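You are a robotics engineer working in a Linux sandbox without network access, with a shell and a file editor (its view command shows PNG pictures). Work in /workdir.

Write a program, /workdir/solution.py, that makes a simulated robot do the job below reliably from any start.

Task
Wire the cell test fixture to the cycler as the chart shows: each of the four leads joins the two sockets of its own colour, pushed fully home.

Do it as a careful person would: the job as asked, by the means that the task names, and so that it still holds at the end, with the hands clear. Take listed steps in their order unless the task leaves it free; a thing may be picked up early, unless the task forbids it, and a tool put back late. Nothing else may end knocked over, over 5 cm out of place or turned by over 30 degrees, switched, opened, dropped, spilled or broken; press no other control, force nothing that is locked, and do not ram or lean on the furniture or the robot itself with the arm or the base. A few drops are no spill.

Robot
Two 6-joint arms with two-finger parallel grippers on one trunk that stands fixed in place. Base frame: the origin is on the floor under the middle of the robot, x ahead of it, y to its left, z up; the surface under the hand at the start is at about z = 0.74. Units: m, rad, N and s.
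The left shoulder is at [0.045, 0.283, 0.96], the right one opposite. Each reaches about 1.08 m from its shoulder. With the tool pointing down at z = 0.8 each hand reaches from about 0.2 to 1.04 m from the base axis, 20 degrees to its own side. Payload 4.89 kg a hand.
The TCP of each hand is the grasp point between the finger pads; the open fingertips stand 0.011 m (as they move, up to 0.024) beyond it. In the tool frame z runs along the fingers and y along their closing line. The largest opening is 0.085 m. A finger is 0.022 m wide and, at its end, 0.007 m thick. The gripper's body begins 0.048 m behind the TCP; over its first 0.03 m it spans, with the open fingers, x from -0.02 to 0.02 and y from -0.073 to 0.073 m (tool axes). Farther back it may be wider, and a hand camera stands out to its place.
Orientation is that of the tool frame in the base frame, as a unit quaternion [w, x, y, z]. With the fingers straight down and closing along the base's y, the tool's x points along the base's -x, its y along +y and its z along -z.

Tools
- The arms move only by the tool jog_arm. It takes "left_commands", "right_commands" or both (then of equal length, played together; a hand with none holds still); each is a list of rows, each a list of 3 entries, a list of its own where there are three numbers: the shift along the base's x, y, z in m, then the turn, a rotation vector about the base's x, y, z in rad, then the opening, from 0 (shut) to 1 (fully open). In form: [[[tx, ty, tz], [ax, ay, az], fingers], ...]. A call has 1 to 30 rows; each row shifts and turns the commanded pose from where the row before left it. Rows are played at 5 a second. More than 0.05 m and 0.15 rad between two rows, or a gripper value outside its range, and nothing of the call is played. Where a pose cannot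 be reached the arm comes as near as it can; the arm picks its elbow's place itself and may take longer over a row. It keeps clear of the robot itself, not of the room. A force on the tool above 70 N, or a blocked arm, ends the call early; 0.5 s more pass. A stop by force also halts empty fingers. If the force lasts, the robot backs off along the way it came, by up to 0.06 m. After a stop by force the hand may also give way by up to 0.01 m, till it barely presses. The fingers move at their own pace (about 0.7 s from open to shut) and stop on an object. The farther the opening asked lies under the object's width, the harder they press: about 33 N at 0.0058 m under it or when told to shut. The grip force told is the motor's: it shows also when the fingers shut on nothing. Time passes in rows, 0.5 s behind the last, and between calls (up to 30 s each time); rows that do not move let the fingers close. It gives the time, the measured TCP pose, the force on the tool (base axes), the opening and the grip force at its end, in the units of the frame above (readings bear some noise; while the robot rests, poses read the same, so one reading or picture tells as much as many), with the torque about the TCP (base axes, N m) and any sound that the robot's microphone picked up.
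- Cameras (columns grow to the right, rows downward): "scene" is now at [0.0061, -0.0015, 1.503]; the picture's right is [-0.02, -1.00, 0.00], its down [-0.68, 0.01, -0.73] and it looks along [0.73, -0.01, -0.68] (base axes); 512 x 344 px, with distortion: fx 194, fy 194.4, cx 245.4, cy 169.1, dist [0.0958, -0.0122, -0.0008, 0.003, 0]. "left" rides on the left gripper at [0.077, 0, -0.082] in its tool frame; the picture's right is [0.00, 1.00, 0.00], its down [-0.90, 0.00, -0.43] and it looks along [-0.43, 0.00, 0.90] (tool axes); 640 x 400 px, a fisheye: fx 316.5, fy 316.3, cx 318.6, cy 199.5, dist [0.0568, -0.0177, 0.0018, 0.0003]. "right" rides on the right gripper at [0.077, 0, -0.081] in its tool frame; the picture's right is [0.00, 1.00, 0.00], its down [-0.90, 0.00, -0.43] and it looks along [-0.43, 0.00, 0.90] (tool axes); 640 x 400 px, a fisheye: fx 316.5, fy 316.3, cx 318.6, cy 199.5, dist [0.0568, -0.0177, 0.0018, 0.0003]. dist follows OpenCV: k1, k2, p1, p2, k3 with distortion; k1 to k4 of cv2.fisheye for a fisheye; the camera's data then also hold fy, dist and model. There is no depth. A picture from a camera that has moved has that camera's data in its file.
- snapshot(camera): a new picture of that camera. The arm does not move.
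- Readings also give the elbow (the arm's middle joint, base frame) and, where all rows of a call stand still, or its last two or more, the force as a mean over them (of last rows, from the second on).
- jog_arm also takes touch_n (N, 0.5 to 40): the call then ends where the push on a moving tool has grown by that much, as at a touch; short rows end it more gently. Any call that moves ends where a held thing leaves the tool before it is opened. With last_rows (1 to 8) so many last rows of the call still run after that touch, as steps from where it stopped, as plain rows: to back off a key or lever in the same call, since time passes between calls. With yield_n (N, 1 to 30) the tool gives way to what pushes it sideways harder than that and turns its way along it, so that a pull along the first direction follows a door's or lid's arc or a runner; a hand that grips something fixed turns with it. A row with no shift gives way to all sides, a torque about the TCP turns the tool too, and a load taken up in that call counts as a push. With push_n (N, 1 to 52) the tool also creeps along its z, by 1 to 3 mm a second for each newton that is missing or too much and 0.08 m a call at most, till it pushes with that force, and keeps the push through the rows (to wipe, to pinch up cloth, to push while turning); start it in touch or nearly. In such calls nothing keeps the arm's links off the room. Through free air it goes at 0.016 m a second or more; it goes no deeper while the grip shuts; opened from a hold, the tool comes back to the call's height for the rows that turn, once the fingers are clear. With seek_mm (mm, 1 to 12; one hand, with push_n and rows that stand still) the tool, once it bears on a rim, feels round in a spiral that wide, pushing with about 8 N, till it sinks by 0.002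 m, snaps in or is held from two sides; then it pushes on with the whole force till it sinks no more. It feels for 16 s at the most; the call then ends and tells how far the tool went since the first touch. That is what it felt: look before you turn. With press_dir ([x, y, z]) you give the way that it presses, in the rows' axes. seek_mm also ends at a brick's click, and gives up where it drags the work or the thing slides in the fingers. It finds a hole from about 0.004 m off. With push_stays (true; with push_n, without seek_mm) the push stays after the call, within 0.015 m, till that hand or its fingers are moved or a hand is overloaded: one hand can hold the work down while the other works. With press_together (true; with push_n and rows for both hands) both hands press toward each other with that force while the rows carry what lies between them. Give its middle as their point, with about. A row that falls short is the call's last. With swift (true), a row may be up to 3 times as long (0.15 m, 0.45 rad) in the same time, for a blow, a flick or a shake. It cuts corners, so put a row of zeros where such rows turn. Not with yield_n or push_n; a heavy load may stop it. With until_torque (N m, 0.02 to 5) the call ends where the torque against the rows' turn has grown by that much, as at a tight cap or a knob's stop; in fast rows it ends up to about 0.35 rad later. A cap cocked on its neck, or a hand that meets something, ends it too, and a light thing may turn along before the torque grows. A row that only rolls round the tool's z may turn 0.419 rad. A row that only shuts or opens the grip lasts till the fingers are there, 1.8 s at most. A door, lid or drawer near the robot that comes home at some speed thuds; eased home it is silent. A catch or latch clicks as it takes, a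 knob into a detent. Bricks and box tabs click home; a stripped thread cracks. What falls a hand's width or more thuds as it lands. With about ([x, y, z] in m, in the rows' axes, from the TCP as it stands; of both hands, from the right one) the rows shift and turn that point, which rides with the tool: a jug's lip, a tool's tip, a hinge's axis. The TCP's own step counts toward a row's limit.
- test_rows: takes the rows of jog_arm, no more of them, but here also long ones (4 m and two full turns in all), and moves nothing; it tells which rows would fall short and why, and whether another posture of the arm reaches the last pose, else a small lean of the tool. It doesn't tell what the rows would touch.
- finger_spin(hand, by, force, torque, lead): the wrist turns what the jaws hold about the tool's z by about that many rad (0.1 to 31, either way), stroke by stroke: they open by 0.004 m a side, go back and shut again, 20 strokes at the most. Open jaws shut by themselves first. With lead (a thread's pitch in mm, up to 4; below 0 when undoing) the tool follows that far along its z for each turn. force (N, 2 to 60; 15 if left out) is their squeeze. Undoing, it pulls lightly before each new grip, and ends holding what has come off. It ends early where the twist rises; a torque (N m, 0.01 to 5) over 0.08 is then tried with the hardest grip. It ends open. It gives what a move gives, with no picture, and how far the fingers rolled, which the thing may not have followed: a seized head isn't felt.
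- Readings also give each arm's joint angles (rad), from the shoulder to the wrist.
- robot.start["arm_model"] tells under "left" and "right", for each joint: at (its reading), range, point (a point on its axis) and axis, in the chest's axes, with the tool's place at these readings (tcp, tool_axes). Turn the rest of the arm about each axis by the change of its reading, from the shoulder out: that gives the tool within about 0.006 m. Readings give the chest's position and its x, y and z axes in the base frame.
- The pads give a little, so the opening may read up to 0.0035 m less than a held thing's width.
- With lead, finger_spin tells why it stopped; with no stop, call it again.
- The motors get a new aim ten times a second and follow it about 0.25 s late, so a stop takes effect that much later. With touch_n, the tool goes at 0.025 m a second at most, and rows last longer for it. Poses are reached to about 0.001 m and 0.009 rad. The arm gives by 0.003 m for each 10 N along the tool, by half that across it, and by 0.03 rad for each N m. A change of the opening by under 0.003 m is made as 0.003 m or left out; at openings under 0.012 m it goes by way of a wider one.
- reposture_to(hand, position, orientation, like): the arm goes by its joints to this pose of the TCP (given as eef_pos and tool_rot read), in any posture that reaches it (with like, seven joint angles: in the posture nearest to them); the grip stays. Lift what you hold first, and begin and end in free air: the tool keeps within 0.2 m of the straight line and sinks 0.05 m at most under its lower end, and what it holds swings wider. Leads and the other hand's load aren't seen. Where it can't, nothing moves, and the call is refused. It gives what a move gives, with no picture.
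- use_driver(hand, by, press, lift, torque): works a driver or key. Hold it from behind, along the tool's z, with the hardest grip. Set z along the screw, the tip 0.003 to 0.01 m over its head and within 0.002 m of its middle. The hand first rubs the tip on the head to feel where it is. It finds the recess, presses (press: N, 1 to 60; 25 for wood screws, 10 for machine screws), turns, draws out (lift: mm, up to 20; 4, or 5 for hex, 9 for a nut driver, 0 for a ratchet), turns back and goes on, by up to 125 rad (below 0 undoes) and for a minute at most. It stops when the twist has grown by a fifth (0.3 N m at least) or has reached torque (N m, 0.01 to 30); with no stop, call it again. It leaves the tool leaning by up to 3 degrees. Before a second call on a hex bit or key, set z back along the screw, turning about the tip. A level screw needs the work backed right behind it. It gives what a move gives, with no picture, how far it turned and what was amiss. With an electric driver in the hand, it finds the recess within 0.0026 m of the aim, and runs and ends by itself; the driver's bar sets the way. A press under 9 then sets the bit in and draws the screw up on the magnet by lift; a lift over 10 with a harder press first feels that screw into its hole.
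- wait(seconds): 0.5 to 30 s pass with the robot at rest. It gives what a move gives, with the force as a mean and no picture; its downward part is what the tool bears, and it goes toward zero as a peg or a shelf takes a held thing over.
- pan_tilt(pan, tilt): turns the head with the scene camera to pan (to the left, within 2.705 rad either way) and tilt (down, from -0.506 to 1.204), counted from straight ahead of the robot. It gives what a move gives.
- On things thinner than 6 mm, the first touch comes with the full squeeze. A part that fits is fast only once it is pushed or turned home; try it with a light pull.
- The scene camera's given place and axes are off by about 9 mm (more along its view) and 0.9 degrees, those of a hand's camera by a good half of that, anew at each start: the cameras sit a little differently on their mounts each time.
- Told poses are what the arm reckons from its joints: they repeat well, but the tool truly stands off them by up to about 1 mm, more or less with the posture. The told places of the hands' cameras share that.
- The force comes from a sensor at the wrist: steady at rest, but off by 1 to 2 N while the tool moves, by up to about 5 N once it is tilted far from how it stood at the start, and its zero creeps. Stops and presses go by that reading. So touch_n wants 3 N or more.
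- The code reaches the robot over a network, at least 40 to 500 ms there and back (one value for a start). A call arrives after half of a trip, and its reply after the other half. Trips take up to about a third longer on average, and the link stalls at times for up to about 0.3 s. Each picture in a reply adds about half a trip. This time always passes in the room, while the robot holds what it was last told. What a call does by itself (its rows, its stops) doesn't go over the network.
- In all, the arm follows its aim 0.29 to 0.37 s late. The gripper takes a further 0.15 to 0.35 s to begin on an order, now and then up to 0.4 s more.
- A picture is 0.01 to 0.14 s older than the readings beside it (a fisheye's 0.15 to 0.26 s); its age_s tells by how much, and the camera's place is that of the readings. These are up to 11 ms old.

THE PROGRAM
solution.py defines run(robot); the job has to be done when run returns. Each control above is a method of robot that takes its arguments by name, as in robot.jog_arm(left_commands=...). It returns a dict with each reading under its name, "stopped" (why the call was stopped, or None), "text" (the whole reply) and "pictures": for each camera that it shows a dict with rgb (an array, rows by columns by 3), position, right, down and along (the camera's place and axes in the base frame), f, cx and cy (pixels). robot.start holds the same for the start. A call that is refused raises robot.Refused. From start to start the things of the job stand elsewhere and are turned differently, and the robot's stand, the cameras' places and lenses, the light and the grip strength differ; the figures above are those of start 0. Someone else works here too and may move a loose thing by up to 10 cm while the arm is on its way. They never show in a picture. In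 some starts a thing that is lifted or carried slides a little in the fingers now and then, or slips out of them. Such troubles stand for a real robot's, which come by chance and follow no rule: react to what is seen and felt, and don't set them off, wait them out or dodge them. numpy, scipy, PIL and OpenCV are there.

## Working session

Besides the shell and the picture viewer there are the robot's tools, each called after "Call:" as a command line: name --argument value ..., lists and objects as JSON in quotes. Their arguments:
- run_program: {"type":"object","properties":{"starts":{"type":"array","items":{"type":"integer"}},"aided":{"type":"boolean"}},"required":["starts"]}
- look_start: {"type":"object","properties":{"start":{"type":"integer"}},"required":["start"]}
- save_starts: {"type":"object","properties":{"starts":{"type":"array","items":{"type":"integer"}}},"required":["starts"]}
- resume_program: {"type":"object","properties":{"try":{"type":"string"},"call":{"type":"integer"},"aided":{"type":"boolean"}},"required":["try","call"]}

Start 0 reads:
clock: 0.0
left_eef_pos: [0.6045, 0.2256, 1.0556]
left_tool_rot: [-0.001, 0.001, 1.0, 0.0]
left_force: [0.0, 0.0, 0.0]
left_torque: [0.0, 0.0, 0.0]
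left_finger_gap: 0.0851
left_gripper_force: 0.0
left_joint angles: [0.108, 0.187, 0.0, 1.588, 1.773, 1.571, 0.108]
left_elbow: [0.1381, 0.404, 1.3781]
right_eef_pos: [0.5536, -0.2371, 1.0522]
right_tool_rot: [0.0, 0.0, 1.0, 0.0]
right_force: [0.0, 0.0, 0.0]
right_torque: [0.0, 0.0, 0.0]
right_finger_gap: 0.0851
right_gripper_force: 0.1
right_joint angles: [0.098, 0.065, 0.0, 1.738, 1.803, 1.571, 0.098]
right_elbow: [0.0871, -0.4101, 1.3839]
chest position: [0.0001, -0.0001, 0.96]
chest axes: [[1.0, 0.0, 0.0], [0.0, 1.0, 0.0], [0.0, 0.0, 1.0]]
head pan, tilt: [-0.016, 0.752]
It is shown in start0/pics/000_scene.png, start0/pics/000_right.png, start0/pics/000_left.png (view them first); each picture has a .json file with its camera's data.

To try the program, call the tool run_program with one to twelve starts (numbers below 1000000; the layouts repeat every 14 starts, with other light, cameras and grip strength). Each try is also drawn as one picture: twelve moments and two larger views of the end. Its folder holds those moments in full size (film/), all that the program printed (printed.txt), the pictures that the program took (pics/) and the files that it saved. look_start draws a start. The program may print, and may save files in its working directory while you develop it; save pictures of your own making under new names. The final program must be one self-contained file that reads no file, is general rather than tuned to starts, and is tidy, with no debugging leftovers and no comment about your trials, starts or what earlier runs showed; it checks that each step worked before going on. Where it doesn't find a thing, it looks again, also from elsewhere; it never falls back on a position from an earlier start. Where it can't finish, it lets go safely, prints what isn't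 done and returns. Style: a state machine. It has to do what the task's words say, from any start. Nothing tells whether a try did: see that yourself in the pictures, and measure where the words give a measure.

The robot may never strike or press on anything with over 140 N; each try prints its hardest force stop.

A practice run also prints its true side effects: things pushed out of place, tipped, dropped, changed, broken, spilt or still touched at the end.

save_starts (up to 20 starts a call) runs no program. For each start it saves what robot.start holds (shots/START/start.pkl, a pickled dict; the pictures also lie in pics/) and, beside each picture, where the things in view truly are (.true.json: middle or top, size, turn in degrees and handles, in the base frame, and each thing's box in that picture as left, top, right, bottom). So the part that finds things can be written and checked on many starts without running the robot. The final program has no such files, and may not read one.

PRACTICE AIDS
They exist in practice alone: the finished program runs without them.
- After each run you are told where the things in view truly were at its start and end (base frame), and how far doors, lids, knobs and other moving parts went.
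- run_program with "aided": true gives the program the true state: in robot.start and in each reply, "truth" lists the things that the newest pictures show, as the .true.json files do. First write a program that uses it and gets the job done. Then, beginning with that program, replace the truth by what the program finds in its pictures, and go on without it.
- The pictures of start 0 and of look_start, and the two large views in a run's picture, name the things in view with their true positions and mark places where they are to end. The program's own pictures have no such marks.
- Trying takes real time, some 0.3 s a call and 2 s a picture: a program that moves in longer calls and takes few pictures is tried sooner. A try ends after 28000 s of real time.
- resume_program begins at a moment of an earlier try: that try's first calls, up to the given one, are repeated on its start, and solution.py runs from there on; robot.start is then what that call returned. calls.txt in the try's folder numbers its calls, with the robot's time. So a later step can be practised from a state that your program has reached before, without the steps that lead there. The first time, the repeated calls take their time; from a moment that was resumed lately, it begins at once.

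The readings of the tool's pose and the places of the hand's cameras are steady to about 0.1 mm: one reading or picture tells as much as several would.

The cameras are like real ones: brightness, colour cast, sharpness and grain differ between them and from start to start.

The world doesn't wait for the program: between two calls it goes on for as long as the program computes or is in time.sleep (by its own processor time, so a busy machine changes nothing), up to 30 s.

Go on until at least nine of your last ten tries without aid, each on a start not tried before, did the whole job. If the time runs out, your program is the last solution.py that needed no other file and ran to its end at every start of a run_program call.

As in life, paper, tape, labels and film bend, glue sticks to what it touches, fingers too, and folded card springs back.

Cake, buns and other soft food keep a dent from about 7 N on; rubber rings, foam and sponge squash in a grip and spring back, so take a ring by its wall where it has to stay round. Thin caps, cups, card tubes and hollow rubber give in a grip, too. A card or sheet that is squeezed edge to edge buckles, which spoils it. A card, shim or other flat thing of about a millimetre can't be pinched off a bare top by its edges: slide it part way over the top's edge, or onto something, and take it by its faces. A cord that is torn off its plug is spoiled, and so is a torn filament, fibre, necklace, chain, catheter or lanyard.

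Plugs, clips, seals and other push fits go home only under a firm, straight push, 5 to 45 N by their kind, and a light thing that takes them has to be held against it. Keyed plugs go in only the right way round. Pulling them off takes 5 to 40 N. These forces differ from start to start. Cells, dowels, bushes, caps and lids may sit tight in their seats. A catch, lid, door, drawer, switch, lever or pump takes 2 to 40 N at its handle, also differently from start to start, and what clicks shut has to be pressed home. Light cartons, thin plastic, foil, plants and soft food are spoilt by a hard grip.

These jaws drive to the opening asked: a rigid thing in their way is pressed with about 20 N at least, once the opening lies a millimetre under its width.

```bash
cd /workdir; ls -laR . | head -50; cat start0/pics/*.json; nproc; free -g; python3 -c "import cv2, numpy, scipy; print(cv2.__version__, numpy.__version__, scipy.__version__)"
```

```text
.:
total 16
drwxr-xr-x  4 agent agent 4096 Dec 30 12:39 .
drwxr-xr-x 22 root  root  4096 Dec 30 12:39 ..
drwxr-xr-x  2 agent agent 4096 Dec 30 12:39 pics
drwxr-xr-x  3 agent agent 4096 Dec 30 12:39 start0

./pics:
total 8
drwxr-xr-x 2 agent agent 4096 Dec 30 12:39 .
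drwxr-xr-x 4 agent agent 4096 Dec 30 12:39 ..

./start0:
total 12
drwxr-xr-x 3 agent agent 4096 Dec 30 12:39 .
drwxr-xr-x 4 agent agent 4096 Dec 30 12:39 ..
drwxr-xr-x 2 agent agent 4096 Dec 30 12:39 pics

./start0/pics:
total 992
drwxr-xr-x 2 agent agent   4096 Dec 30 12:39 .
drwxr-xr-x 3 agent agent   4096 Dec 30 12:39 ..
-rw-r--r-- 1 agent agent    273 Jan  1  1970 000_left.json
-rw-r--r-- 1 agent agent 335996 Jan  1  1970 000_left.png
-rw-r--r-- 1 agent agent    271 Jan  1  1970 000_right.json
-rw-r--r-- 1 agent agent 401401 Jan  1  1970 000_right.png
-rw-r--r-- 1 agent agent    277 Jan  1  1970 000_scene.json
-rw-r--r-- 1 agent agent 253520 Jan  1  1970 000_scene.png
{"position": [0.5277, 0.2257, 1.1379], "right": [0.0018, 1.0, -0.0004], "down": [0.9033, -0.0014, 0.4288], "along": [0.4288, -0.0012, -0.9033], "f": 316.5, "cx": 318.6, "cy": 199.5, "fy": 316.3, "dist": [0.0568, -0.0177, 0.0018, 0.0003], "model": "fisheye", "age_s": 0.179}{"position": [0.478, -0.2378, 1.1339], "right": [0.0006, 1.0, 0.0005], "down": [0.9026, -0.0007, 0.4306], "along": [0.4306, 0.0002, -0.9026], "f": 316.5, "cx": 318.6, "cy": 199.5, "fy": 316.3, "dist": [0.0568, -0.0177, 0.0018, 0.0003], "model": "fisheye", "age_s": 0.219}{"position": [0.0061, -0.0015, 1.503], "right": [-0.0162, -0.9999, 0.0], "down": [-0.6836, 0.0111, -0.7298], "along": [0.7297, -0.0118, -0.6837], "f": 194.0, "cx": 245.4, "cy": 169.1, "fy": 194.4, "dist": [0.0958, -0.0122, -0.0008, 0.003, 0], "model": "radial", "age_s": 0.073}2
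               total        used        free      shared  buff/cache   available
Mem:               3           0           3           0           0           3
Swap:              0           0           0
4.12.0 2.3.5 1.16.1
```

View /workdir/start0/pics/000_scene.png

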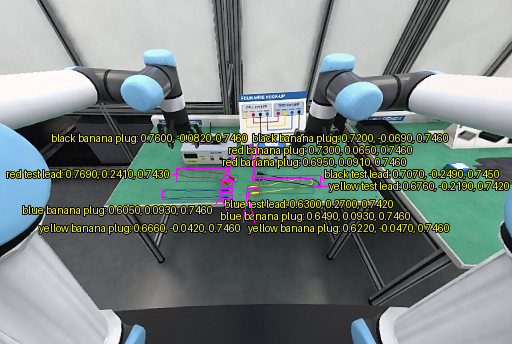

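View /workdir/start0/pics/000_right.png

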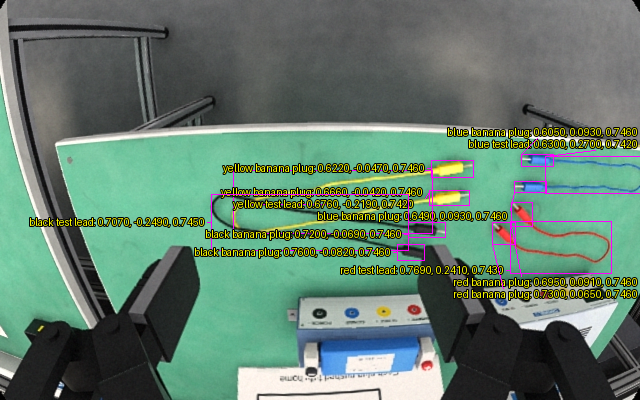

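View /workdir/start0/pics/000_left.png

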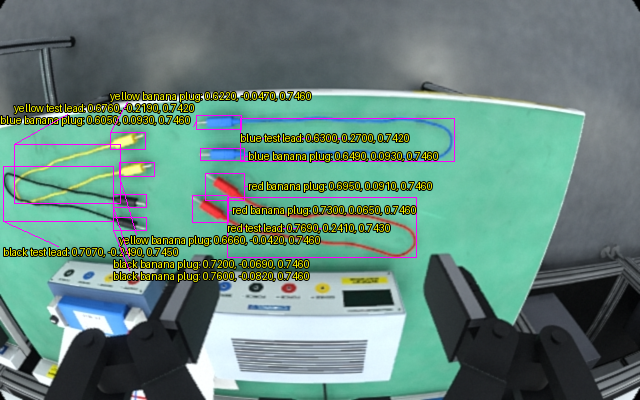

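Call:
save_starts --starts '[0,1,2,3,4,5,6,7,8,9,10,11,12,13]'

```text
shots/0: start.pkl, pics/000_scene.true.json, pics/000_right.true.json, pics/000_left.true.json
shots/1: start.pkl, pics/000_scene.true.json, pics/000_right.true.json, pics/000_left.true.json
shots/2: start.pkl, pics/000_scene.true.json, pics/000_right.true.json, pics/000_left.true.json
shots/3: start.pkl, pics/000_scene.true.json, pics/000_right.true.json, pics/000_left.true.json
shots/4: start.pkl, pics/000_scene.true.json, pics/000_right.true.json, pics/000_left.true.json
shots/5: start.pkl, pics/000_scene.true.json, pics/000_right.true.json, pics/000_left.true.json
shots/6: start.pkl, pics/000_scene.true.json, pics/000_right.true.json, pics/000_left.true.json
shots/7: start.pkl, pics/000_scene.true.json, pics/000_right.true.json, pics/000_left.true.json
shots/8: start.pkl, pics/000_scene.true.json, pics/000_right.true.json, pics/000_left.true.json
shots/9: start.pkl, pics/000_scene.true.json, pics/000_right.true.json, pics/000_left.true.json
shots/10: start.pkl, pics/000_scene.true.json, pics/000_right.true.json, pics/000_left.true.json
shots/11: start.pkl, pics/000_scene.true.json, pics/000_right.true.json, pics/000_left.true.json
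shots/12: start.pkl, pics/000_scene.true.json, pics/000_right.true.json, pics/000_left.true.json
shots/13: start.pkl, pics/000_scene.true.json, pics/000_right.true.json, pics/000_left.true.json
```

```bash
cd /workdir; ls -R shots | head -40; ls pics | head
```

```text
shots:
0
1
10
11
12
13
2
3
4
5
6
7
8
9

shots/0:
pics
start.pkl

shots/0/pics:
000_left.json
000_left.png
000_left.true.json
000_right.json
000_right.png
000_right.true.json
000_scene.json
000_scene.png
000_scene.true.json

shots/1:
pics
start.pkl

shots/1/pics:
000_left.json
000_left.png
000_left.true.json
000_right.json
```

```bash
cd /workdir; cat shots/0/pics/000_scene.true.json; echo; python3 -c "
import pickle
d=pickle.load(open('shots/0/start.pkl','rb'))
for k,v in d.items():
    if k=='pictures':
        for c,p in v.items(): print(c,{a:(b if a!='rgb' else b.shape) for a,b in p.items()})
    else: print(repr(k),v)
"
```

```text
{"time_s": 0.0, "things": [{"name": "blue test lead", "centre": [0.63, 0.27, 0.742], "corners": [[0.649, 0.401, 0.742], [0.619, 0.401, 0.742], [0.605, 0.124, 0.746], [0.649, 0.123, 0.746]], "top_z": 0.747, "box": [162, 189, 220, 199]}, {"name": "blue banana plug", "centre": [0.605, 0.093, 0.746], "size": [0.013, 0.013, 0.059], "yaw": 179.0, "tilt": 90, "foot_top_z": [0.74, 0.753], "box": [219, 195, 232, 198]}, {"name": "blue banana plug", "centre": [0.649, 0.093, 0.746], "size": [0.013, 0.013, 0.059], "yaw": 179.0, "tilt": 90, "foot_top_z": [0.74, 0.753], "box": [220, 188, 232, 192]}, {"name": "red test lead", "centre": [0.769, 0.241, 0.743], "corners": [[0.78, 0.37, 0.742], [0.713, 0.115, 0.746], [0.748, 0.089, 0.746], [0.815, 0.361, 0.742]], "top_z": 0.746, "box": [176, 168, 228, 181]}, {"name": "red banana plug", "centre": [0.695, 0.091, 0.746], "size": [0.013, 0.013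, 0.059], "yaw": 143.0, "tilt": 90, "foot_top_z": [0.74, 0.753], "box": [222, 180, 232, 185]}, {"name": "red banana plug", "centre": [0.73, 0.065, 0.746], "size": [0.013, 0.013, 0.059], "yaw": 143.0, "tilt": 90, "foot_top_z": [0.74, 0.753], "box": [228, 175, 237, 181]}, {"name": "yellow test lead", "centre": [0.676, -0.219, 0.742], "corners": [[0.67, -0.072, 0.746], [0.627, -0.077, 0.746], [0.686, -0.349, 0.742], [0.718, -0.346, 0.742]], "top_z": 0.747, "box": [259, 178, 313, 193]}, {"name": "yellow banana plug", "centre": [0.622, -0.047, 0.746], "size": [0.013, 0.013, 0.059], "yaw": 10.0, "tilt": 90, "foot_top_z": [0.74, 0.753], "box": [248, 191, 261, 195]}, {"name": "yellow banana plug", "centre": [0.666, -0.042, 0.746], "size": [0.013, 0.013, 0.059], "yaw": 9.0, "tilt": 90, "foot_top_z": [0.74, 0.753], "box": [247, 185, 259, 188]}, {"name": "black test lead", "centre": [0.707, -0.249, 0.745], "corners": [[0.715, -0.099, 0.746], [0.665, -0.371, 0.743], [0.694, -0.38, 0.744], [0.752, -0.111, 0.746]], "top_z": 0.746, "box": [263, 175, 320, 187]}, {"name": "black banana plug", "centre": [0.72, -0.069, 0.746], "size": [0.013, 0.013, 0.059], "yaw": -9.0, "tilt": 90, "foot_top_z": [0.74, 0.753], "box": [252, 178, 263, 181]}, {"name": "black banana plug", "centre": [0.76, -0.082, 0.746], "size": [0.013, 0.013, 0.059], "yaw": -15.0, "tilt": 90, "foot_top_z": [0.74, 0.753], "box": [254, 171, 265, 175]}]}
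'stopped' None
'text' clock: 0.0
left_eef_pos: [0.6045, 0.2256, 1.0556]
left_tool_rot: [-0.001, 0.001, 1.0, 0.0]
left_force: [0.0, 0.0, 0.0]
left_torque: [0.0, 0.0, 0.0]
left_finger_gap: 0.0851
left_gripper_force: 0.0
left_joint angles: [0.108, 0.187, 0.0, 1.588, 1.773, 1.571, 0.108]
left_elbow: [0.1381, 0.404, 1.3781]
right_eef_pos: [0.5536, -0.2371, 1.0522]
right_tool_rot: [0.0, 0.0, 1.0, 0.0]
right_force: [0.0, 0.0, 0.0]
right_torque: [0.0, 0.0, 0.0]
right_finger_gap: 0.0851
right_gripper_force: 0.1
right_joint angles: [0.098, 0.065, 0.0, 1.738, 1.803, 1.571, 0.098]
right_elbow: [0.0871, -0.4101, 1.3839]
chest position: [0.0001, -0.0001, 0.96]
chest axes: [[1.0, 0.0, 0.0], [0.0, 1.0, 0.0], [0.0, 0.0, 1.0]]
head pan, tilt: [-0.016, 0.752]
'clock' 0.0
'left_eef_pos' [0.6045, 0.2256, 1.0556]
'left_tool_rot' [-0.001, 0.001, 1.0, 0.0]
'left_force' [0.0, 0.0, 0.0]
'left_torque' [0.0, 0.0, 0.0]
'left_finger_gap' 0.0851
'left_gripper_force' 0.0
'left_joint angles' [0.108, 0.187, 0.0, 1.588, 1.773, 1.571, 0.108]
'left_elbow' [0.1381, 0.404, 1.3781]
'right_eef_pos' [0.5536, -0.2371, 1.0522]
'right_tool_rot' [0.0, 0.0, 1.0, 0.0]
'right_force' [0.0, 0.0, 0.0]
'right_torque' [0.0, 0.0, 0.0]
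'right_finger_gap' 0.0851
'right_gripper_force' 0.1
'right_joint angles' [0.098, 0.065, 0.0, 1.738, 1.803, 1.571, 0.098]
'right_elbow' [0.0871, -0.4101, 1.3839]
'chest position' [0.0001, -0.0001, 0.96]
'chest axes' [[1.0, 0.0, 0.0], [0.0, 1.0, 0.0], [0.0, 0.0, 1.0]]
'head pan, tilt' [-0.016, 0.752]
scene {'position': array([ 6.100e-03, -1.500e-03,  1.503e+00]), 'right': array([-0.0162, -0.9999,  0.    ]), 'down': array([-0.6836,  0.0111, -0.7298]), 'along': array([ 0.7297, -0.0118, -0.6837]), 'f': 194.0, 'cx': 245.4, 'cy': 169.1, 'fy': 194.4, 'dist': array([ 0.0958, -0.0122, -0.0008,  0.003 ,  0.    ]), 'model': 'radial', 'age_s': 0.073, 'rgb': (344, 512, 3)}
right {'position': array([ 0.478 , -0.2378,  1.1339]), 'right': array([6.e-04, 1.e+00, 5.e-04]), 'down': array([ 9.026e-01, -7.000e-04,  4.306e-01]), 'along': array([ 4.306e-01,  2.000e-04, -9.026e-01]), 'f': 316.5, 'cx': 318.6, 'cy': 199.5, 'fy': 316.3, 'dist': array([ 0.0568, -0.0177,  0.0018,  0.0003]), 'model': 'fisheye', 'age_s': 0.219, 'rgb': (400, 640, 3)}
left {'position': array([0.5277, 0.2257, 1.1379]), 'right': array([ 1.8e-03,  1.0e+00, -4.0e-04]), 'down': array([ 0.9033, -0.0014,  0.4288]), 'along': array([ 0.4288, -0.0012, -0.9033]), 'f': 316.5, 'cx': 318.6, 'cy': 199.5, 'fy': 316.3, 'dist': array([ 0.0568, -0.0177,  0.0018,  0.0003]), 'model': 'fisheye', 'age_s': 0.179, 'rgb': (400, 640, 3)}
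'arm_model' {'left': {'at': [0.10891, 0.18727, 0.0, 1.58808, 1.77343, 1.56992, 0.10804], 'range': [[-2.96706, 2.96706], [-1.65806, 1.95477], [0.0, 0.0], [0.03491, 2.86234], [-1.15192, 4.76475], [-2.96706, 2.96706], [-3.05433, 3.05433]], 'point': [[0.06, 0.42, 0.0], [0.045, 0.2828, 0.0], [0.045, 0.2828, 0.0], [0.1379, 0.4044, 0.4176], [0.5195, 0.3627, 0.338], [0.5057, 0.2365, 0.338], [0.6049, 0.2256, 0.2378]], 'axis': [[0.0, 0.0, -1.0], [0.1086, 0.9941, 0.0], [0.0, 0.0, 0.0], [0.1086, 0.9941, 0.0], [-0.1086, -0.9941, 0.0], [0.9941, -0.1086, -0.0019], [0.002, 0.0006, 1.0]], 'slides': [False, False, False, False, False, False, False], 'tcp': [0.6046, 0.2255, 0.0957], 'tool_axes': [[-1.0, 0.0009, 0.002], [0.0009, 1.0, -0.0006], [-0.002, -0.0006, -1.0]]}, 'right': {'at': [0.09739, 0.06458, 0.0, 1.73765, 1.8024, 1.57062, 0.09721], 'range': [[-2.96706, 2.96706], [-1.65806, 1.95477], [0.0, 0.0], [0.03491, 2.86234], [-1.15192, 4.76475], [-2.96706, 2.96706], [-3.05433, 3.05433]], 'point': [[0.06, -0.42, 0.0], [0.0466, -0.2827, 0.0], [0.0466, -0.2827, 0.0], [0.0866, -0.4104, 0.4241], [0.4664, -0.3732, 0.3342], [0.454, -0.2468, 0.3342], [0.5535, -0.2371, 0.2342]], 'axis': [[0.0, 0.0, 1.0], [-0.0973, 0.9953, 0.0], [0.0, 0.0, 0.0], [-0.0973, 0.9953, 0.0], [0.0973, -0.9953, 0.0], [-0.9953, -0.0973, -0.0001], [0.0001, 0.0002, -1.0]], 'slides': [False, False, False, False, False, False, False], 'tcp': [0.5535, -0.2371, 0.0921], 'tool_axes': [[-1.0, -0.0003, -0.0001], [-0.0003, 1.0, 0.0002], [0.0001, 0.0002, -1.0]]}}
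```

```bash
cd /workdir; mkdir -p view; python3 -c "
import cv2,numpy as np
ims=[]
for s in range(14):
    im=cv2.imread(f'shots/{s}/pics/000_scene.png')[60:240,90:410]
    im=cv2.resize(im,None,fx=1.6,fy=1.6,interpolation=cv2.INTER_CUBIC)
    cv2.putText(im,str(s),(5,20),0,0.7,(0,0,255),2)
    ims.append(im)
ims.append(ims[0]*0)
cv2.imwrite('view/scenes.png',np.vstack([np.hstack(ims[i*3:i*3+3]) for i in range(5)]))
"
```

```text
(no output)
```

View /workdir/view/scenes.png

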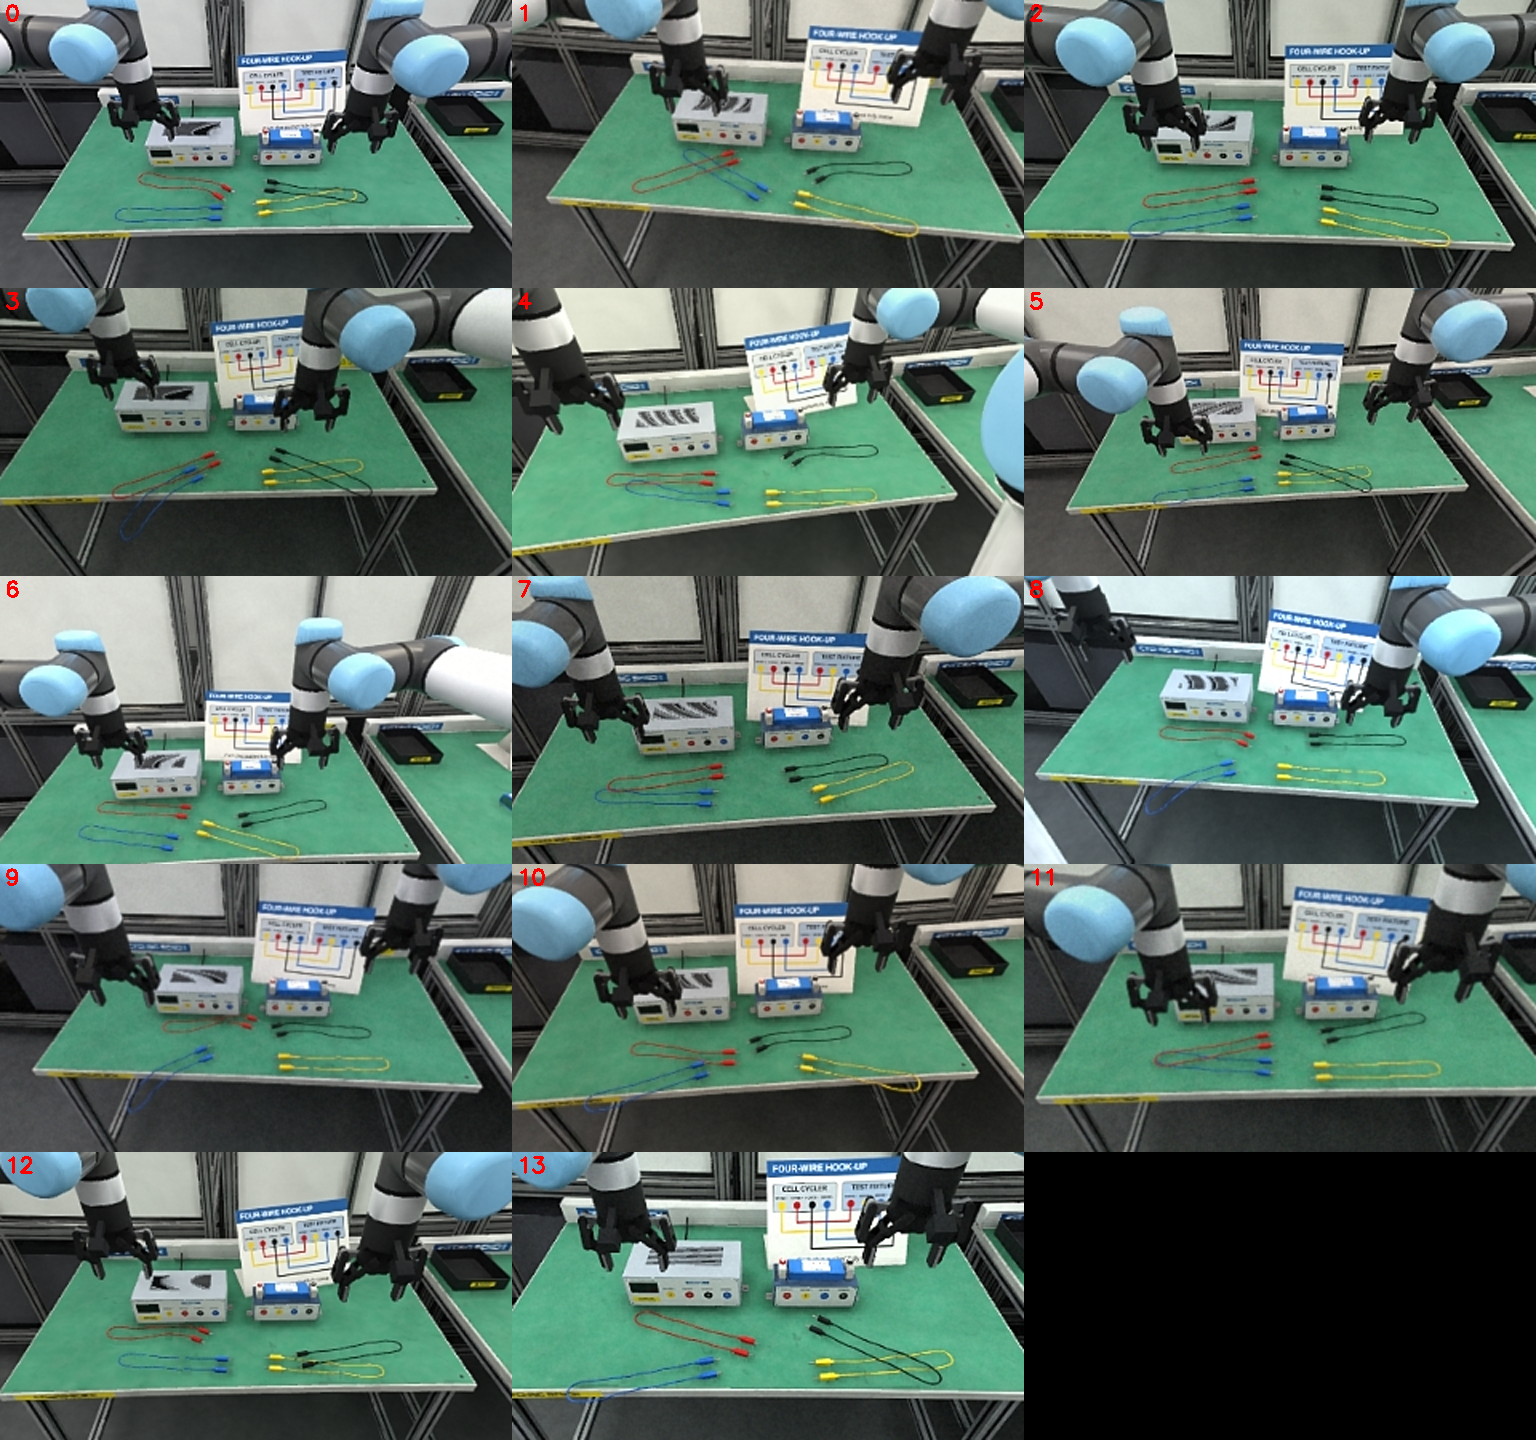

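```bash
cd /workdir; python3 -c "
import json,pickle
for s in range(14):
    d=pickle.load(open(f'shots/{s}/start.pkl','rb'))
    print('start',s,d['left_eef_pos'],d['right_eef_pos'],d['chest position'],d['head pan, tilt'], d['pictures']['left']['f'],d['pictures']['scene']['f'])
    t=json.load(open(f'shots/{s}/pics/000_scene.true.json'))
    print('  ', '; '.join('%s %s %s %s'%(x['name'][:3],x['centre'],x.get('yaw'),x.get('tilt')) for x in t['things'] if 'plug' in x['name']))
    print('  ', set(x['name'] for x in t['things'] if 'plug' not in x['name'] and 'lead' not in x['name']))
"
python3 -c "
import cv2,numpy as np
ims=[]
for s in [1,3,9,12]:
    ims.append(np.hstack([cv2.imread(f'shots/{s}/pics/000_{c}.png') for c in ['right','left']]))
cv2.imwrite('view/hands.png',np.vstack(ims))
"
```

```text
start 0 [0.6045, 0.2256, 1.0556] [0.5536, -0.2371, 1.0522] [0.0001, -0.0001, 0.96] [-0.016, 0.752] 316.5 194.0
   blu [0.605, 0.093, 0.746] 179.0 90; blu [0.649, 0.093, 0.746] 179.0 90; red [0.695, 0.091, 0.746] 143.0 90; red [0.73, 0.065, 0.746] 143.0 90; yel [0.622, -0.047, 0.746] 10.0 90; yel [0.666, -0.042, 0.746] 9.0 90; bla [0.72, -0.069, 0.746] -9.0 90; bla [0.76, -0.082, 0.746] -15.0 90
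   set()
start 1 [0.5606, 0.2125, 1.0916] [0.6165, -0.2418, 1.1066] [0.0001, -0.0001, 0.9601] [0.105, 0.806] 316.5 208.6
   blu [0.623, 0.098, 0.746] 149.0 90; blu [0.66, 0.076, 0.746] 149.0 90; red [0.763, 0.181, 0.747] -149.0 89; red [0.802, 0.203, 0.747] -151.0 90; yel [0.607, -0.031, 0.746] -13.0 90; yel [0.65, -0.04, 0.746] -13.0 90; bla [0.711, -0.089, 0.746] 37.0 90; bla [0.746, -0.063, 0.746] 37.0 90
   set()
start 2 [0.586, 0.2186, 1.0617] [0.6665, -0.2375, 1.0331] [0.0, 0.0001, 0.9601] [0.024, 0.745] 316.5 223.5
   blu [0.675, 0.087, 0.746] -167.0 90; blu [0.718, 0.097, 0.746] -167.0 90; red [0.78, 0.079, 0.746] -166.0 90; red [0.823, 0.09, 0.746] -166.0 90; yel [0.667, -0.128, 0.746] -12.0 90; yel [0.71, -0.138, 0.746] -12.0 90; bla [0.759, -0.133, 0.746] -8.0 90; bla [0.802, -0.14, 0.746] -8.0 90
   set()
start 3 [0.664, 0.2401, 1.0515] [0.5393, -0.1522, 1.0546] [0.0001, -0.0, 0.9601] [-0.052, 0.808] 316.5 201.3
   blu [0.675, 0.114, 0.746] -146.0 90; blu [0.714, 0.139, 0.746] -148.0 90; red [0.736, 0.063, 0.746] -148.0 90; red [0.776, 0.083, 0.746] -154.0 90; yel [0.649, -0.098, 0.746] 6.0 90; yel [0.693, -0.095, 0.746] 7.0 90; bla [0.752, -0.123, 0.747] -31.0 89; bla [0.792, -0.146, 0.746] -25.0 90
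   set()
start 4 [0.5201, 0.2088, 1.1389] [0.6392, -0.3368, 1.0609] [-0.0001, -0.0, 0.96] [-0.143, 0.771] 316.5 205.1
   blu [0.626, -0.013, 0.746] 163.0 90; blu [0.672, -0.018, 0.746] 175.0 90; red [0.714, 0.031, 0.746] 165.0 90; red [0.756, 0.022, 0.746] 173.0 90; yel [0.604, -0.145, 0.746] -5.0 90; yel [0.648, -0.149, 0.746] -5.0 90; bla [0.763, -0.256, 0.746] 31.0 90; bla [0.801, -0.234, 0.746] 31.0 90
   set()
start 5 [0.534, 0.1709, 1.0342] [0.5592, -0.3253, 1.0806] [-0.0001, -0.0, 0.9599] [-0.07, 0.761] 316.5 183.4
   blu [0.651, 0.026, 0.746] -172.0 90; blu [0.695, 0.032, 0.746] -172.0 90; red [0.808, -0.005, 0.746] -168.0 90; red [0.851, 0.004, 0.746] -168.0 90; yel [0.667, -0.084, 0.746] -1.0 90; yel [0.711, -0.086, 0.746] -3.0 90; bla [0.768, -0.098, 0.746] -26.0 90; bla [0.802, -0.122, 0.746] -23.0 90
   set()
start 6 [0.6141, 0.2865, 1.0847] [0.5409, -0.1472, 1.1188] [0.0001, -0.0, 0.96] [-0.051, 0.606] 316.5 186.0
   blu [0.618, 0.217, 0.746] 167.0 90; blu [0.661, 0.207, 0.746] 167.0 90; red [0.747, 0.19, 0.746] 169.0 90; red [0.79, 0.182, 0.746] 169.0 90; yel [0.669, 0.122, 0.746] -21.0 90; yel [0.71, 0.106, 0.746] -21.0 90; bla [0.697, -0.023, 0.746] 13.0 90; bla [0.74, -0.013, 0.746] 13.0 90
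   set()
start 7 [0.5839, 0.2348, 1.0393] [0.5002, -0.2533, 1.1045] [-0.0001, 0.0001, 0.96] [-0.096, 0.744] 316.5 217.5
   blu [0.631, 0.081, 0.746] 172.0 90; blu [0.675, 0.077, 0.746] 175.0 90; red [0.732, 0.047, 0.746] -175.0 90; red [0.776, 0.05, 0.746] -175.0 90; yel [0.618, -0.245, 0.746] 17.0 90; yel [0.66, -0.232, 0.746] 17.0 90; bla [0.702, -0.172, 0.746] 9.0 90; bla [0.745, -0.165, 0.746] 9.0 90
   set()
start 8 [0.6462, 0.4332, 1.1022] [0.5322, -0.1753, 1.0506] [-0.0, -0.0, 0.9599] [0.059, 0.813] 316.5 195.5
   blu [0.611, 0.168, 0.746] -159.0 90; blu [0.652, 0.184, 0.746] -157.0 90; red [0.74, 0.146, 0.746] 157.0 90; red [0.78, 0.129, 0.746] 157.0 90; yel [0.606, 0.014, 0.746] 0.0 90; yel [0.65, 0.014, 0.746] 0.0 90; bla [0.76, -0.09, 0.746] 5.0 90; bla [0.804, -0.086, 0.746] 5.0 90
   set()
start 9 [0.4895, 0.2733, 1.1143] [0.6452, -0.2641, 1.0974] [-0.0002, 0.0, 0.96] [0.054, 0.789] 316.5 202.0
   blu [0.684, 0.178, 0.746] -147.0 90; blu [0.721, 0.203, 0.746] -144.0 90; red [0.836, 0.062, 0.746] 158.0 90; red [0.877, 0.046, 0.746] 158.0 90; yel [0.655, -0.055, 0.746] 2.0 90; yel [0.699, -0.054, 0.746] 2.0 90; bla [0.801, -0.048, 0.746] 22.0 90; bla [0.841, -0.031, 0.746] 22.0 90
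   set()
start 10 [0.5287, 0.1866, 1.0626] [0.5626, -0.2318, 1.1191] [0.0002, -0.0001, 0.9601] [-0.061, 0.778] 316.5 206.1
   blu [0.615, 0.124, 0.746] -163.0 90; blu [0.657, 0.137, 0.746] -163.0 90; red [0.653, 0.045, 0.746] 177.0 90; red [0.697, 0.043, 0.746] 177.0 90; yel [0.615, -0.17, 0.746] -17.0 90; yel [0.657, -0.184, 0.746] -17.0 90; bla [0.702, -0.047, 0.746] 25.0 90; bla [0.742, -0.028, 0.746] 25.0 90
   set()
start 11 [0.5345, 0.1685, 1.0578] [0.4992, -0.2544, 1.1243] [0.0, -0.0, 0.9599] [-0.023, 0.745] 316.5 233.8
   blu [0.678, 0.022, 0.746] 172.0 90; blu [0.722, 0.017, 0.746] 174.0 90; red [0.782, 0.018, 0.746] -170.0 90; red [0.825, 0.026, 0.746] -166.0 90; yel [0.658, -0.124, 0.746] 1.0 90; yel [0.702, -0.123, 0.746] 1.0 90; bla [0.799, -0.167, 0.746] 16.0 90; bla [0.841, -0.155, 0.746] 16.0 90
   set()
start 12 [0.6086, 0.23, 1.1259] [0.5084, -0.2375, 1.1364] [0.0, -0.0002, 0.9601] [-0.028, 0.723] 316.5 219.7
   blu [0.68, 0.053, 0.746] 174.0 90; blu [0.723, 0.049, 0.746] 174.0 90; red [0.81, 0.135, 0.746] 151.0 90; red [0.848, 0.113, 0.746] 151.0 90; yel [0.682, -0.097, 0.746] -5.0 90; yel [0.726, -0.101, 0.746] -5.0 90; bla [0.693, -0.195, 0.747] 11.0 89; bla [0.739, -0.185, 0.746] 11.0 90
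   set()
start 13 [0.5962, 0.2121, 1.0664] [0.519, -0.2112, 1.1351] [-0.0002, 0.0002, 0.96] [-0.01, 0.784] 316.5 255.1
   blu [0.608, 0.107, 0.746] -167.0 90; blu [0.65, 0.117, 0.746] -167.0 90; red [0.674, 0.034, 0.746] 159.0 90; red [0.715, 0.019, 0.746] 159.0 90; yel [0.603, -0.159, 0.746] 8.0 90; yel [0.646, -0.153, 0.746] 5.0 90; bla [0.757, -0.149, 0.746] -33.0 90; bla [0.794, -0.173, 0.746] -33.0 90
   set()
```

View /workdir/view/hands.png

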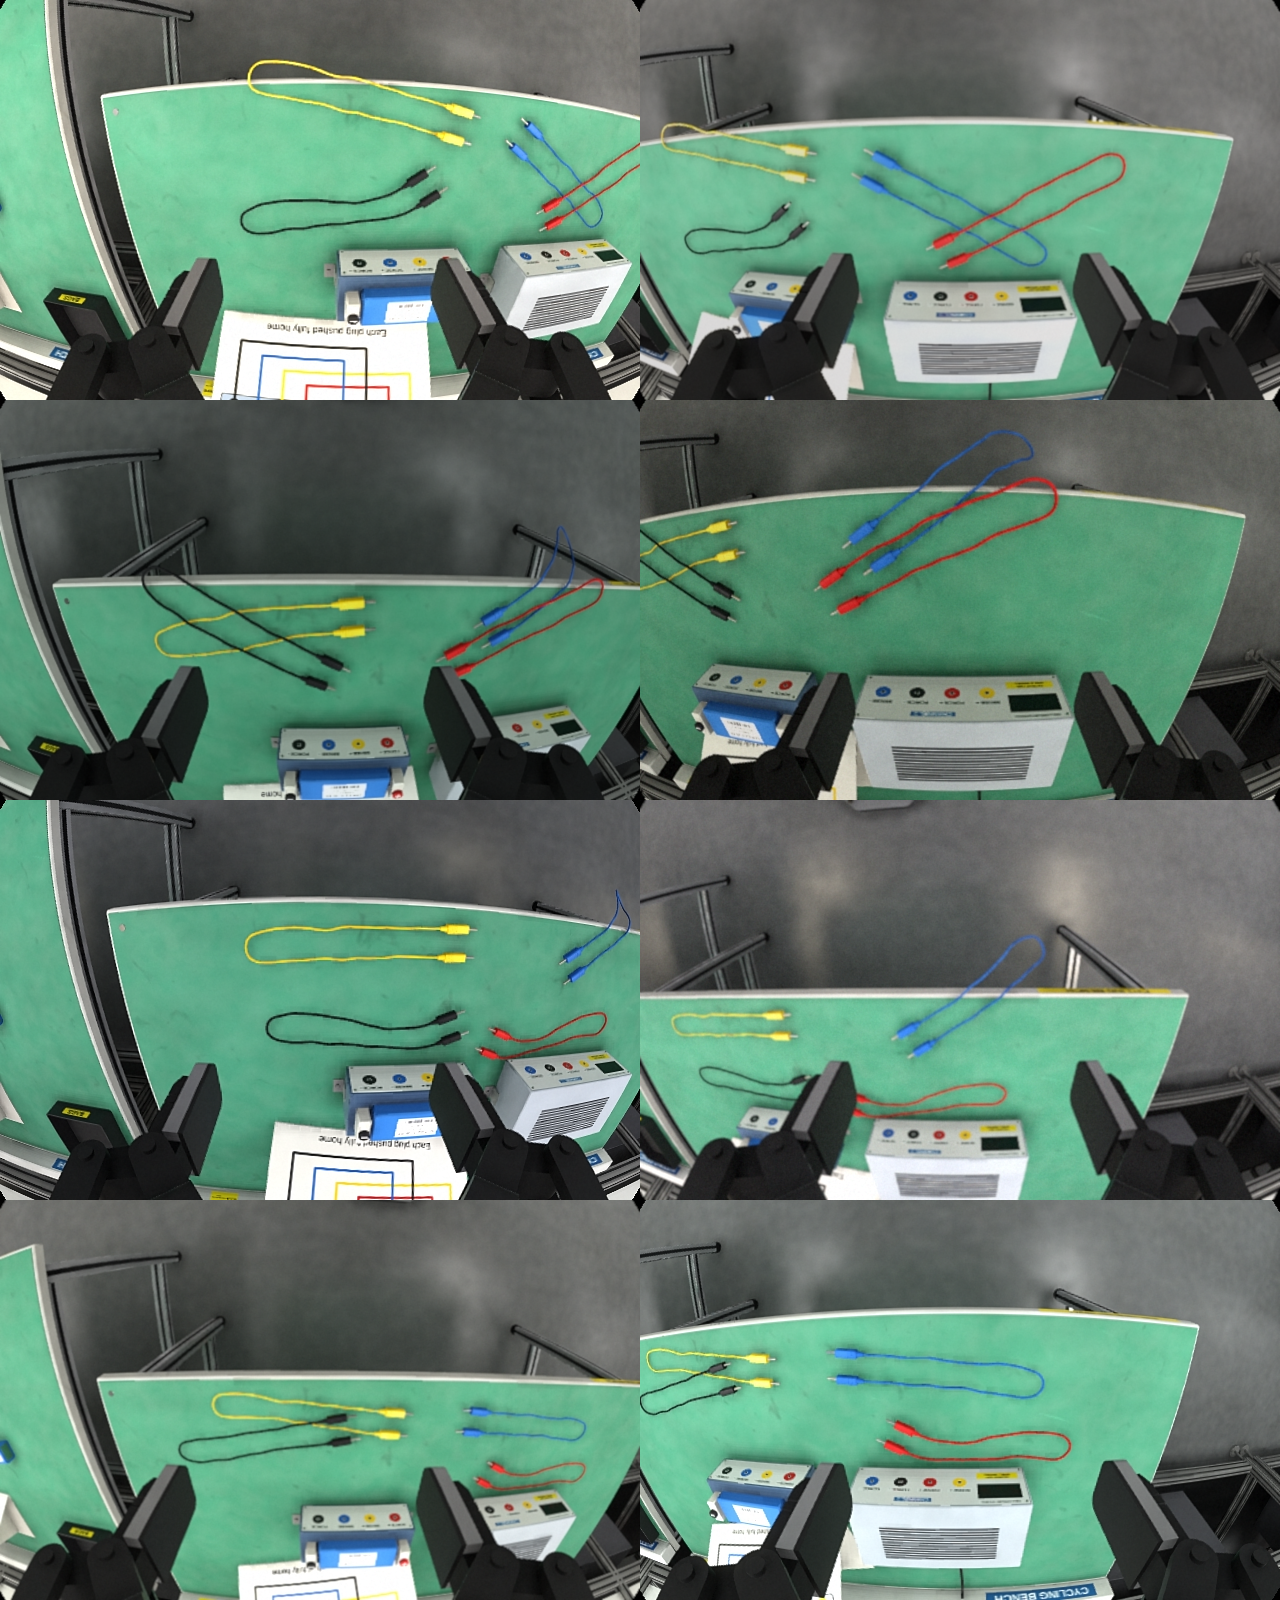

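```bash
mkdir -p /workdir/dev; cd /workdir; cat > dev/base.py <<'EOF'
import numpy as np, cv2, pickle, time
from scipy.spatial.transform import Rotation as Rot

def quat_R(q): return Rot.from_quat([q[1],q[2],q[3],q[0]]).as_matrix()
def tool_R(yaw, tilt):
    R0=np.diag([-1.,1.,-1.])
    return Rot.from_euler('z',yaw).as_matrix()@Rot.from_euler('y',-tilt).as_matrix()@R0
class Bot:
    def __init__(s,robot):
        s.r=robot; s.last=robot.start; s.open={'left':1.,'right':1.}; s.log=[]
    def pose(s,h): return np.array(s.last[h+'_eef_pos']),quat_R(s.last[h+'_tool_rot'])
    def rows(s,h,p,R,g=None,step=0.04,ang=0.12,n=None):
        p0,R0=s.pose(h)
        if g is not None: s.open[h]=g
        d=np.array(p)-p0; w=Rot.from_matrix(R@R0.T).as_rotvec()
        n=n or max(1,int(np.ceil(max(np.linalg.norm(d)/step,np.linalg.norm(w)/ang))))
        return [[(d/n).tolist(),(w/n).tolist(),s.open[h]] for _ in range(n)]
    def jog(s,**k):
        s.last=s.r.jog_arm(**k); s.log.append(s.last); return s.last
    def move(s,h,p,R,g=None,step=0.04,**k):
        return s.jog(**{h+'_commands':s.rows(h,p,R,g,step)},**k)
    def snap(s,c):
        r=s.r.snapshot(camera=c); s.log.append(r); return r
    def save(s,name='log.pkl'): pickle.dump([dict(x) for x in s.log],open(name,'wb'))
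EOF
cat dev/base.py > solution.py; cat >> solution.py <<'EOF'
def run(robot):
    b=Bot(robot); D=np.radians
    r=b.move('left',[0.70,0.17,0.88],tool_R(0,D(20)),0.4); print(r['text'], r.keys(), r['pictures'].keys())
    r=b.snap('left'); print(r['text'],r.keys())
    r=b.move('left',[0.76,0.15,0.81],tool_R(0,D(20))); print(r['text']); b.snap('left')
    r=b.move('left',[0.80,0.13,0.79],tool_R(0,D(20))); b.snap('left')
    r=b.move('left',[0.78,0.22,0.80],tool_R(D(-30),D(20))); b.snap('left')
    r=b.move('left',[0.62,0.25,0.90],tool_R(D(-90),D(20))); b.snap('left')
    r=b.move('left',[0.605,0.105,0.81],tool_R(D(-90),D(20))); b.snap('left')
    r=b.move('left',[0.605,0.105,0.85],tool_R(D(-90),D(0))); b.snap('left')
    r=b.move('left',[0.605,0.3,0.95],tool_R(D(0),D(0)))
    r=b.move('right',[0.70,-0.12,0.88],tool_R(0,D(20)),0.4); b.snap('right')
    r=b.move('right',[0.80,-0.12,0.79],tool_R(0,D(20))); b.snap('right')
    r=b.move('right',[0.78,-0.2,0.80],tool_R(D(30),D(20))); b.snap('right')
    r=b.move('right',[0.60,-0.2,0.80],tool_R(0,0),0.15)
    r=b.move('right',[0.59,-0.2,0.775],tool_R(0,0),0.15);print(r['text'])
    r=b.move('right',[0.59,-0.2,0.75],tool_R(0,0),step=0.002,touch_n=4);print(r['text'])
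    r=b.move('right',[0.59,-0.2,0.78],tool_R(0,D(20)))
    r=b.move('left',[0.55,0.05,0.82],tool_R(D(-90),D(30)));b.snap('left')
    r=b.move('right',[0.59,-0.2,0.75],tool_R(0,D(20)),step=0.002,touch_n=4);print(r['text'])
    print(robot.test_rows(left_commands=[[[0.4,-0.3,0],[0,0,0],1]]))
    b.save()
EOF
```

```text
(no output)
```

Call:
run_program --starts '[0]'

```text
start 0: the program ran to its end; ended at 35 s after 29 calls; force stops 0; side effects: none; picture: runs/002_start0/film.png
truly, at the start (base frame, m): blue test lead middle [0.63, 0.27, 0.742]; blue banana plug middle [0.605, 0.093, 0.746], turned 179.0 degrees; blue banana plug middle [0.649, 0.093, 0.746], turned 179.0 degrees; red test lead middle [0.769, 0.241, 0.743]; red banana plug middle [0.695, 0.091, 0.746], turned 143.0 degrees; red banana plug middle [0.73, 0.065, 0.746], turned 143.0 degrees; yellow test lead middle [0.676, -0.219, 0.742]; yellow banana plug middle [0.622, -0.047, 0.746], turned 10.0 degrees; yellow banana plug middle [0.666, -0.042, 0.746], turned 9.0 degrees; black test lead middle [0.707, -0.249, 0.745]; black banana plug middle [0.72, -0.069, 0.746], turned -9.0 degrees; black banana plug middle [0.76, -0.082, 0.746], turned -15.0 degrees
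truly, at the end (base frame, m): blue test lead middle [0.63, 0.27, 0.742]; blue banana plug middle [0.605, 0.093, 0.746], turned 179.0 degrees; blue banana plug middle [0.649, 0.093, 0.746], turned 179.0 degrees; red test lead middle [0.769, 0.241, 0.743]; red banana plug middle [0.695, 0.091, 0.746], turned 143.0 degrees; red banana plug middle [0.73, 0.065, 0.746], turned 143.0 degrees; yellow test lead middle [0.676, -0.219, 0.742]; yellow banana plug middle [0.622, -0.047, 0.746], turned 10.0 degrees; yellow banana plug middle [0.666, -0.042, 0.746], turned 9.0 degrees; black test lead middle [0.707, -0.249, 0.745]; black banana plug middle [0.72, -0.069, 0.746], turned -9.0 degrees; black banana plug middle [0.76, -0.082, 0.746], turned -15.0 degrees
ol's z of: [2.793, -3.142]
chest position: [0.0001, -0.0001, 0.96]
chest axes: [[1.0, 0.0, -0.0001], [0.0, 1.0, 0.0], [0.0001, 0.0, 1.0]]
head pan, tilt: [-0.016, 0.752]
clock: 27.3
left_eef_pos: [0.6054, 0.3, 0.9494]
left_tool_rot: [-0.001, -0.001, 1.0, -0.002]
left_force: [-1.1, -0.5, -0.1]
left_torque: [0.07, -0.14, 0.0]
left_finger_gap: 0.0344
left_gripper_force: 0.1
left_joint angles: [-0.028, 0.227, 0.0, 1.829, 2.053, 1.567, -0.026]
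left_elbow: [0.155, 0.416, 1.374]
right_eef_pos: [0.5901, -0.1998, 0.7643]
right_tool_rot: [-0.001, 0.0, 1.0, 0.002]
right_force: [-0.1, -0.1, 1.3]
right_torque: [0.01, -0.04, 0.03]
right_finger_gap: 0.0131
right_gripper_force: 0.1
right_joint angles: [0.157, 0.557, 0.0, 1.946, 2.499, 1.567, 0.157]
right_elbow: [0.2809, -0.378, 1.321]
right joints allow a turn about the tool's z of: [2.793, -3.142]
chest position: [0.0001, -0.0001, 0.96]
chest axes: [[1.0, 0.0, 0.0], [0.0, 1.0, 0.0], [0.0, 0.0, 1.0]]
head pan, tilt: [-0.016, 0.752]
stopped in row 8 (right hand): the force on the tool changed by as much as was asked; the commanded pose now lies on the row's line, as far along as the tool got
clock: 34.7
left_eef_pos: [0.5501, 0.0501, 0.8209]
left_tool_rot: [0.184, 0.682, 0.685, -0.181]
left_force: [-0.9, -0.5, -0.5]
left_torque: [0.05, -0.09, 0.07]
left_finger_gap: 0.0344
left_gripper_force: 0.0
left_joint angles: [0.225, 0.496, 0.0, 2.016, 2.646, 1.063, -1.307]
left_elbow: [0.2551, 0.3681, 1.3338]
right_eef_pos: [0.5901, -0.2, 0.7665]
right_tool_rot: [0.174, 0.0, 0.985, -0.001]
right_force: [0.0, -0.4, 1.1]
right_torque: [0.08, -0.03, 0.04]
right_finger_gap: 0.0131
right_gripper_force: 0.1
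right_joint angles: [0.185, 0.565, 0.0, 2.161, 3.068, 1.635, 0.175]
right_elbow: [0.282, -0.371, 1.3189]
right joints allow a turn about the tool's z of: [2.793, -3.142]
chest position: [0.0001, -0.0001, 0.96]
chest axes: [[1.0, 0.0, 0.0], [0.0, 1.0, 0.0], [0.0, 0.0, 1.0]]
head pan, tilt: [-0.016, 0.752]
stopped in row 9 (right hand): the force on the tool changed by as much as was asked; the commanded pose now lies on the row's line, as far along as the tool got
{'stopped': None, 'text': 'left hand would fall short: row 1 (row 1: joint 3 at its end (1 is at the shoulder); short by 0.122 m and 0.0 rad; no clear posture reaches the last pose from here)', 'left hand would fall short': 'row 1 (row 1: joint 3 at its end (1 is at the shoulder); short by 0.122 m and 0.0 rad; no clear posture reaches the last pose from here)', 'pictures': {}}
```

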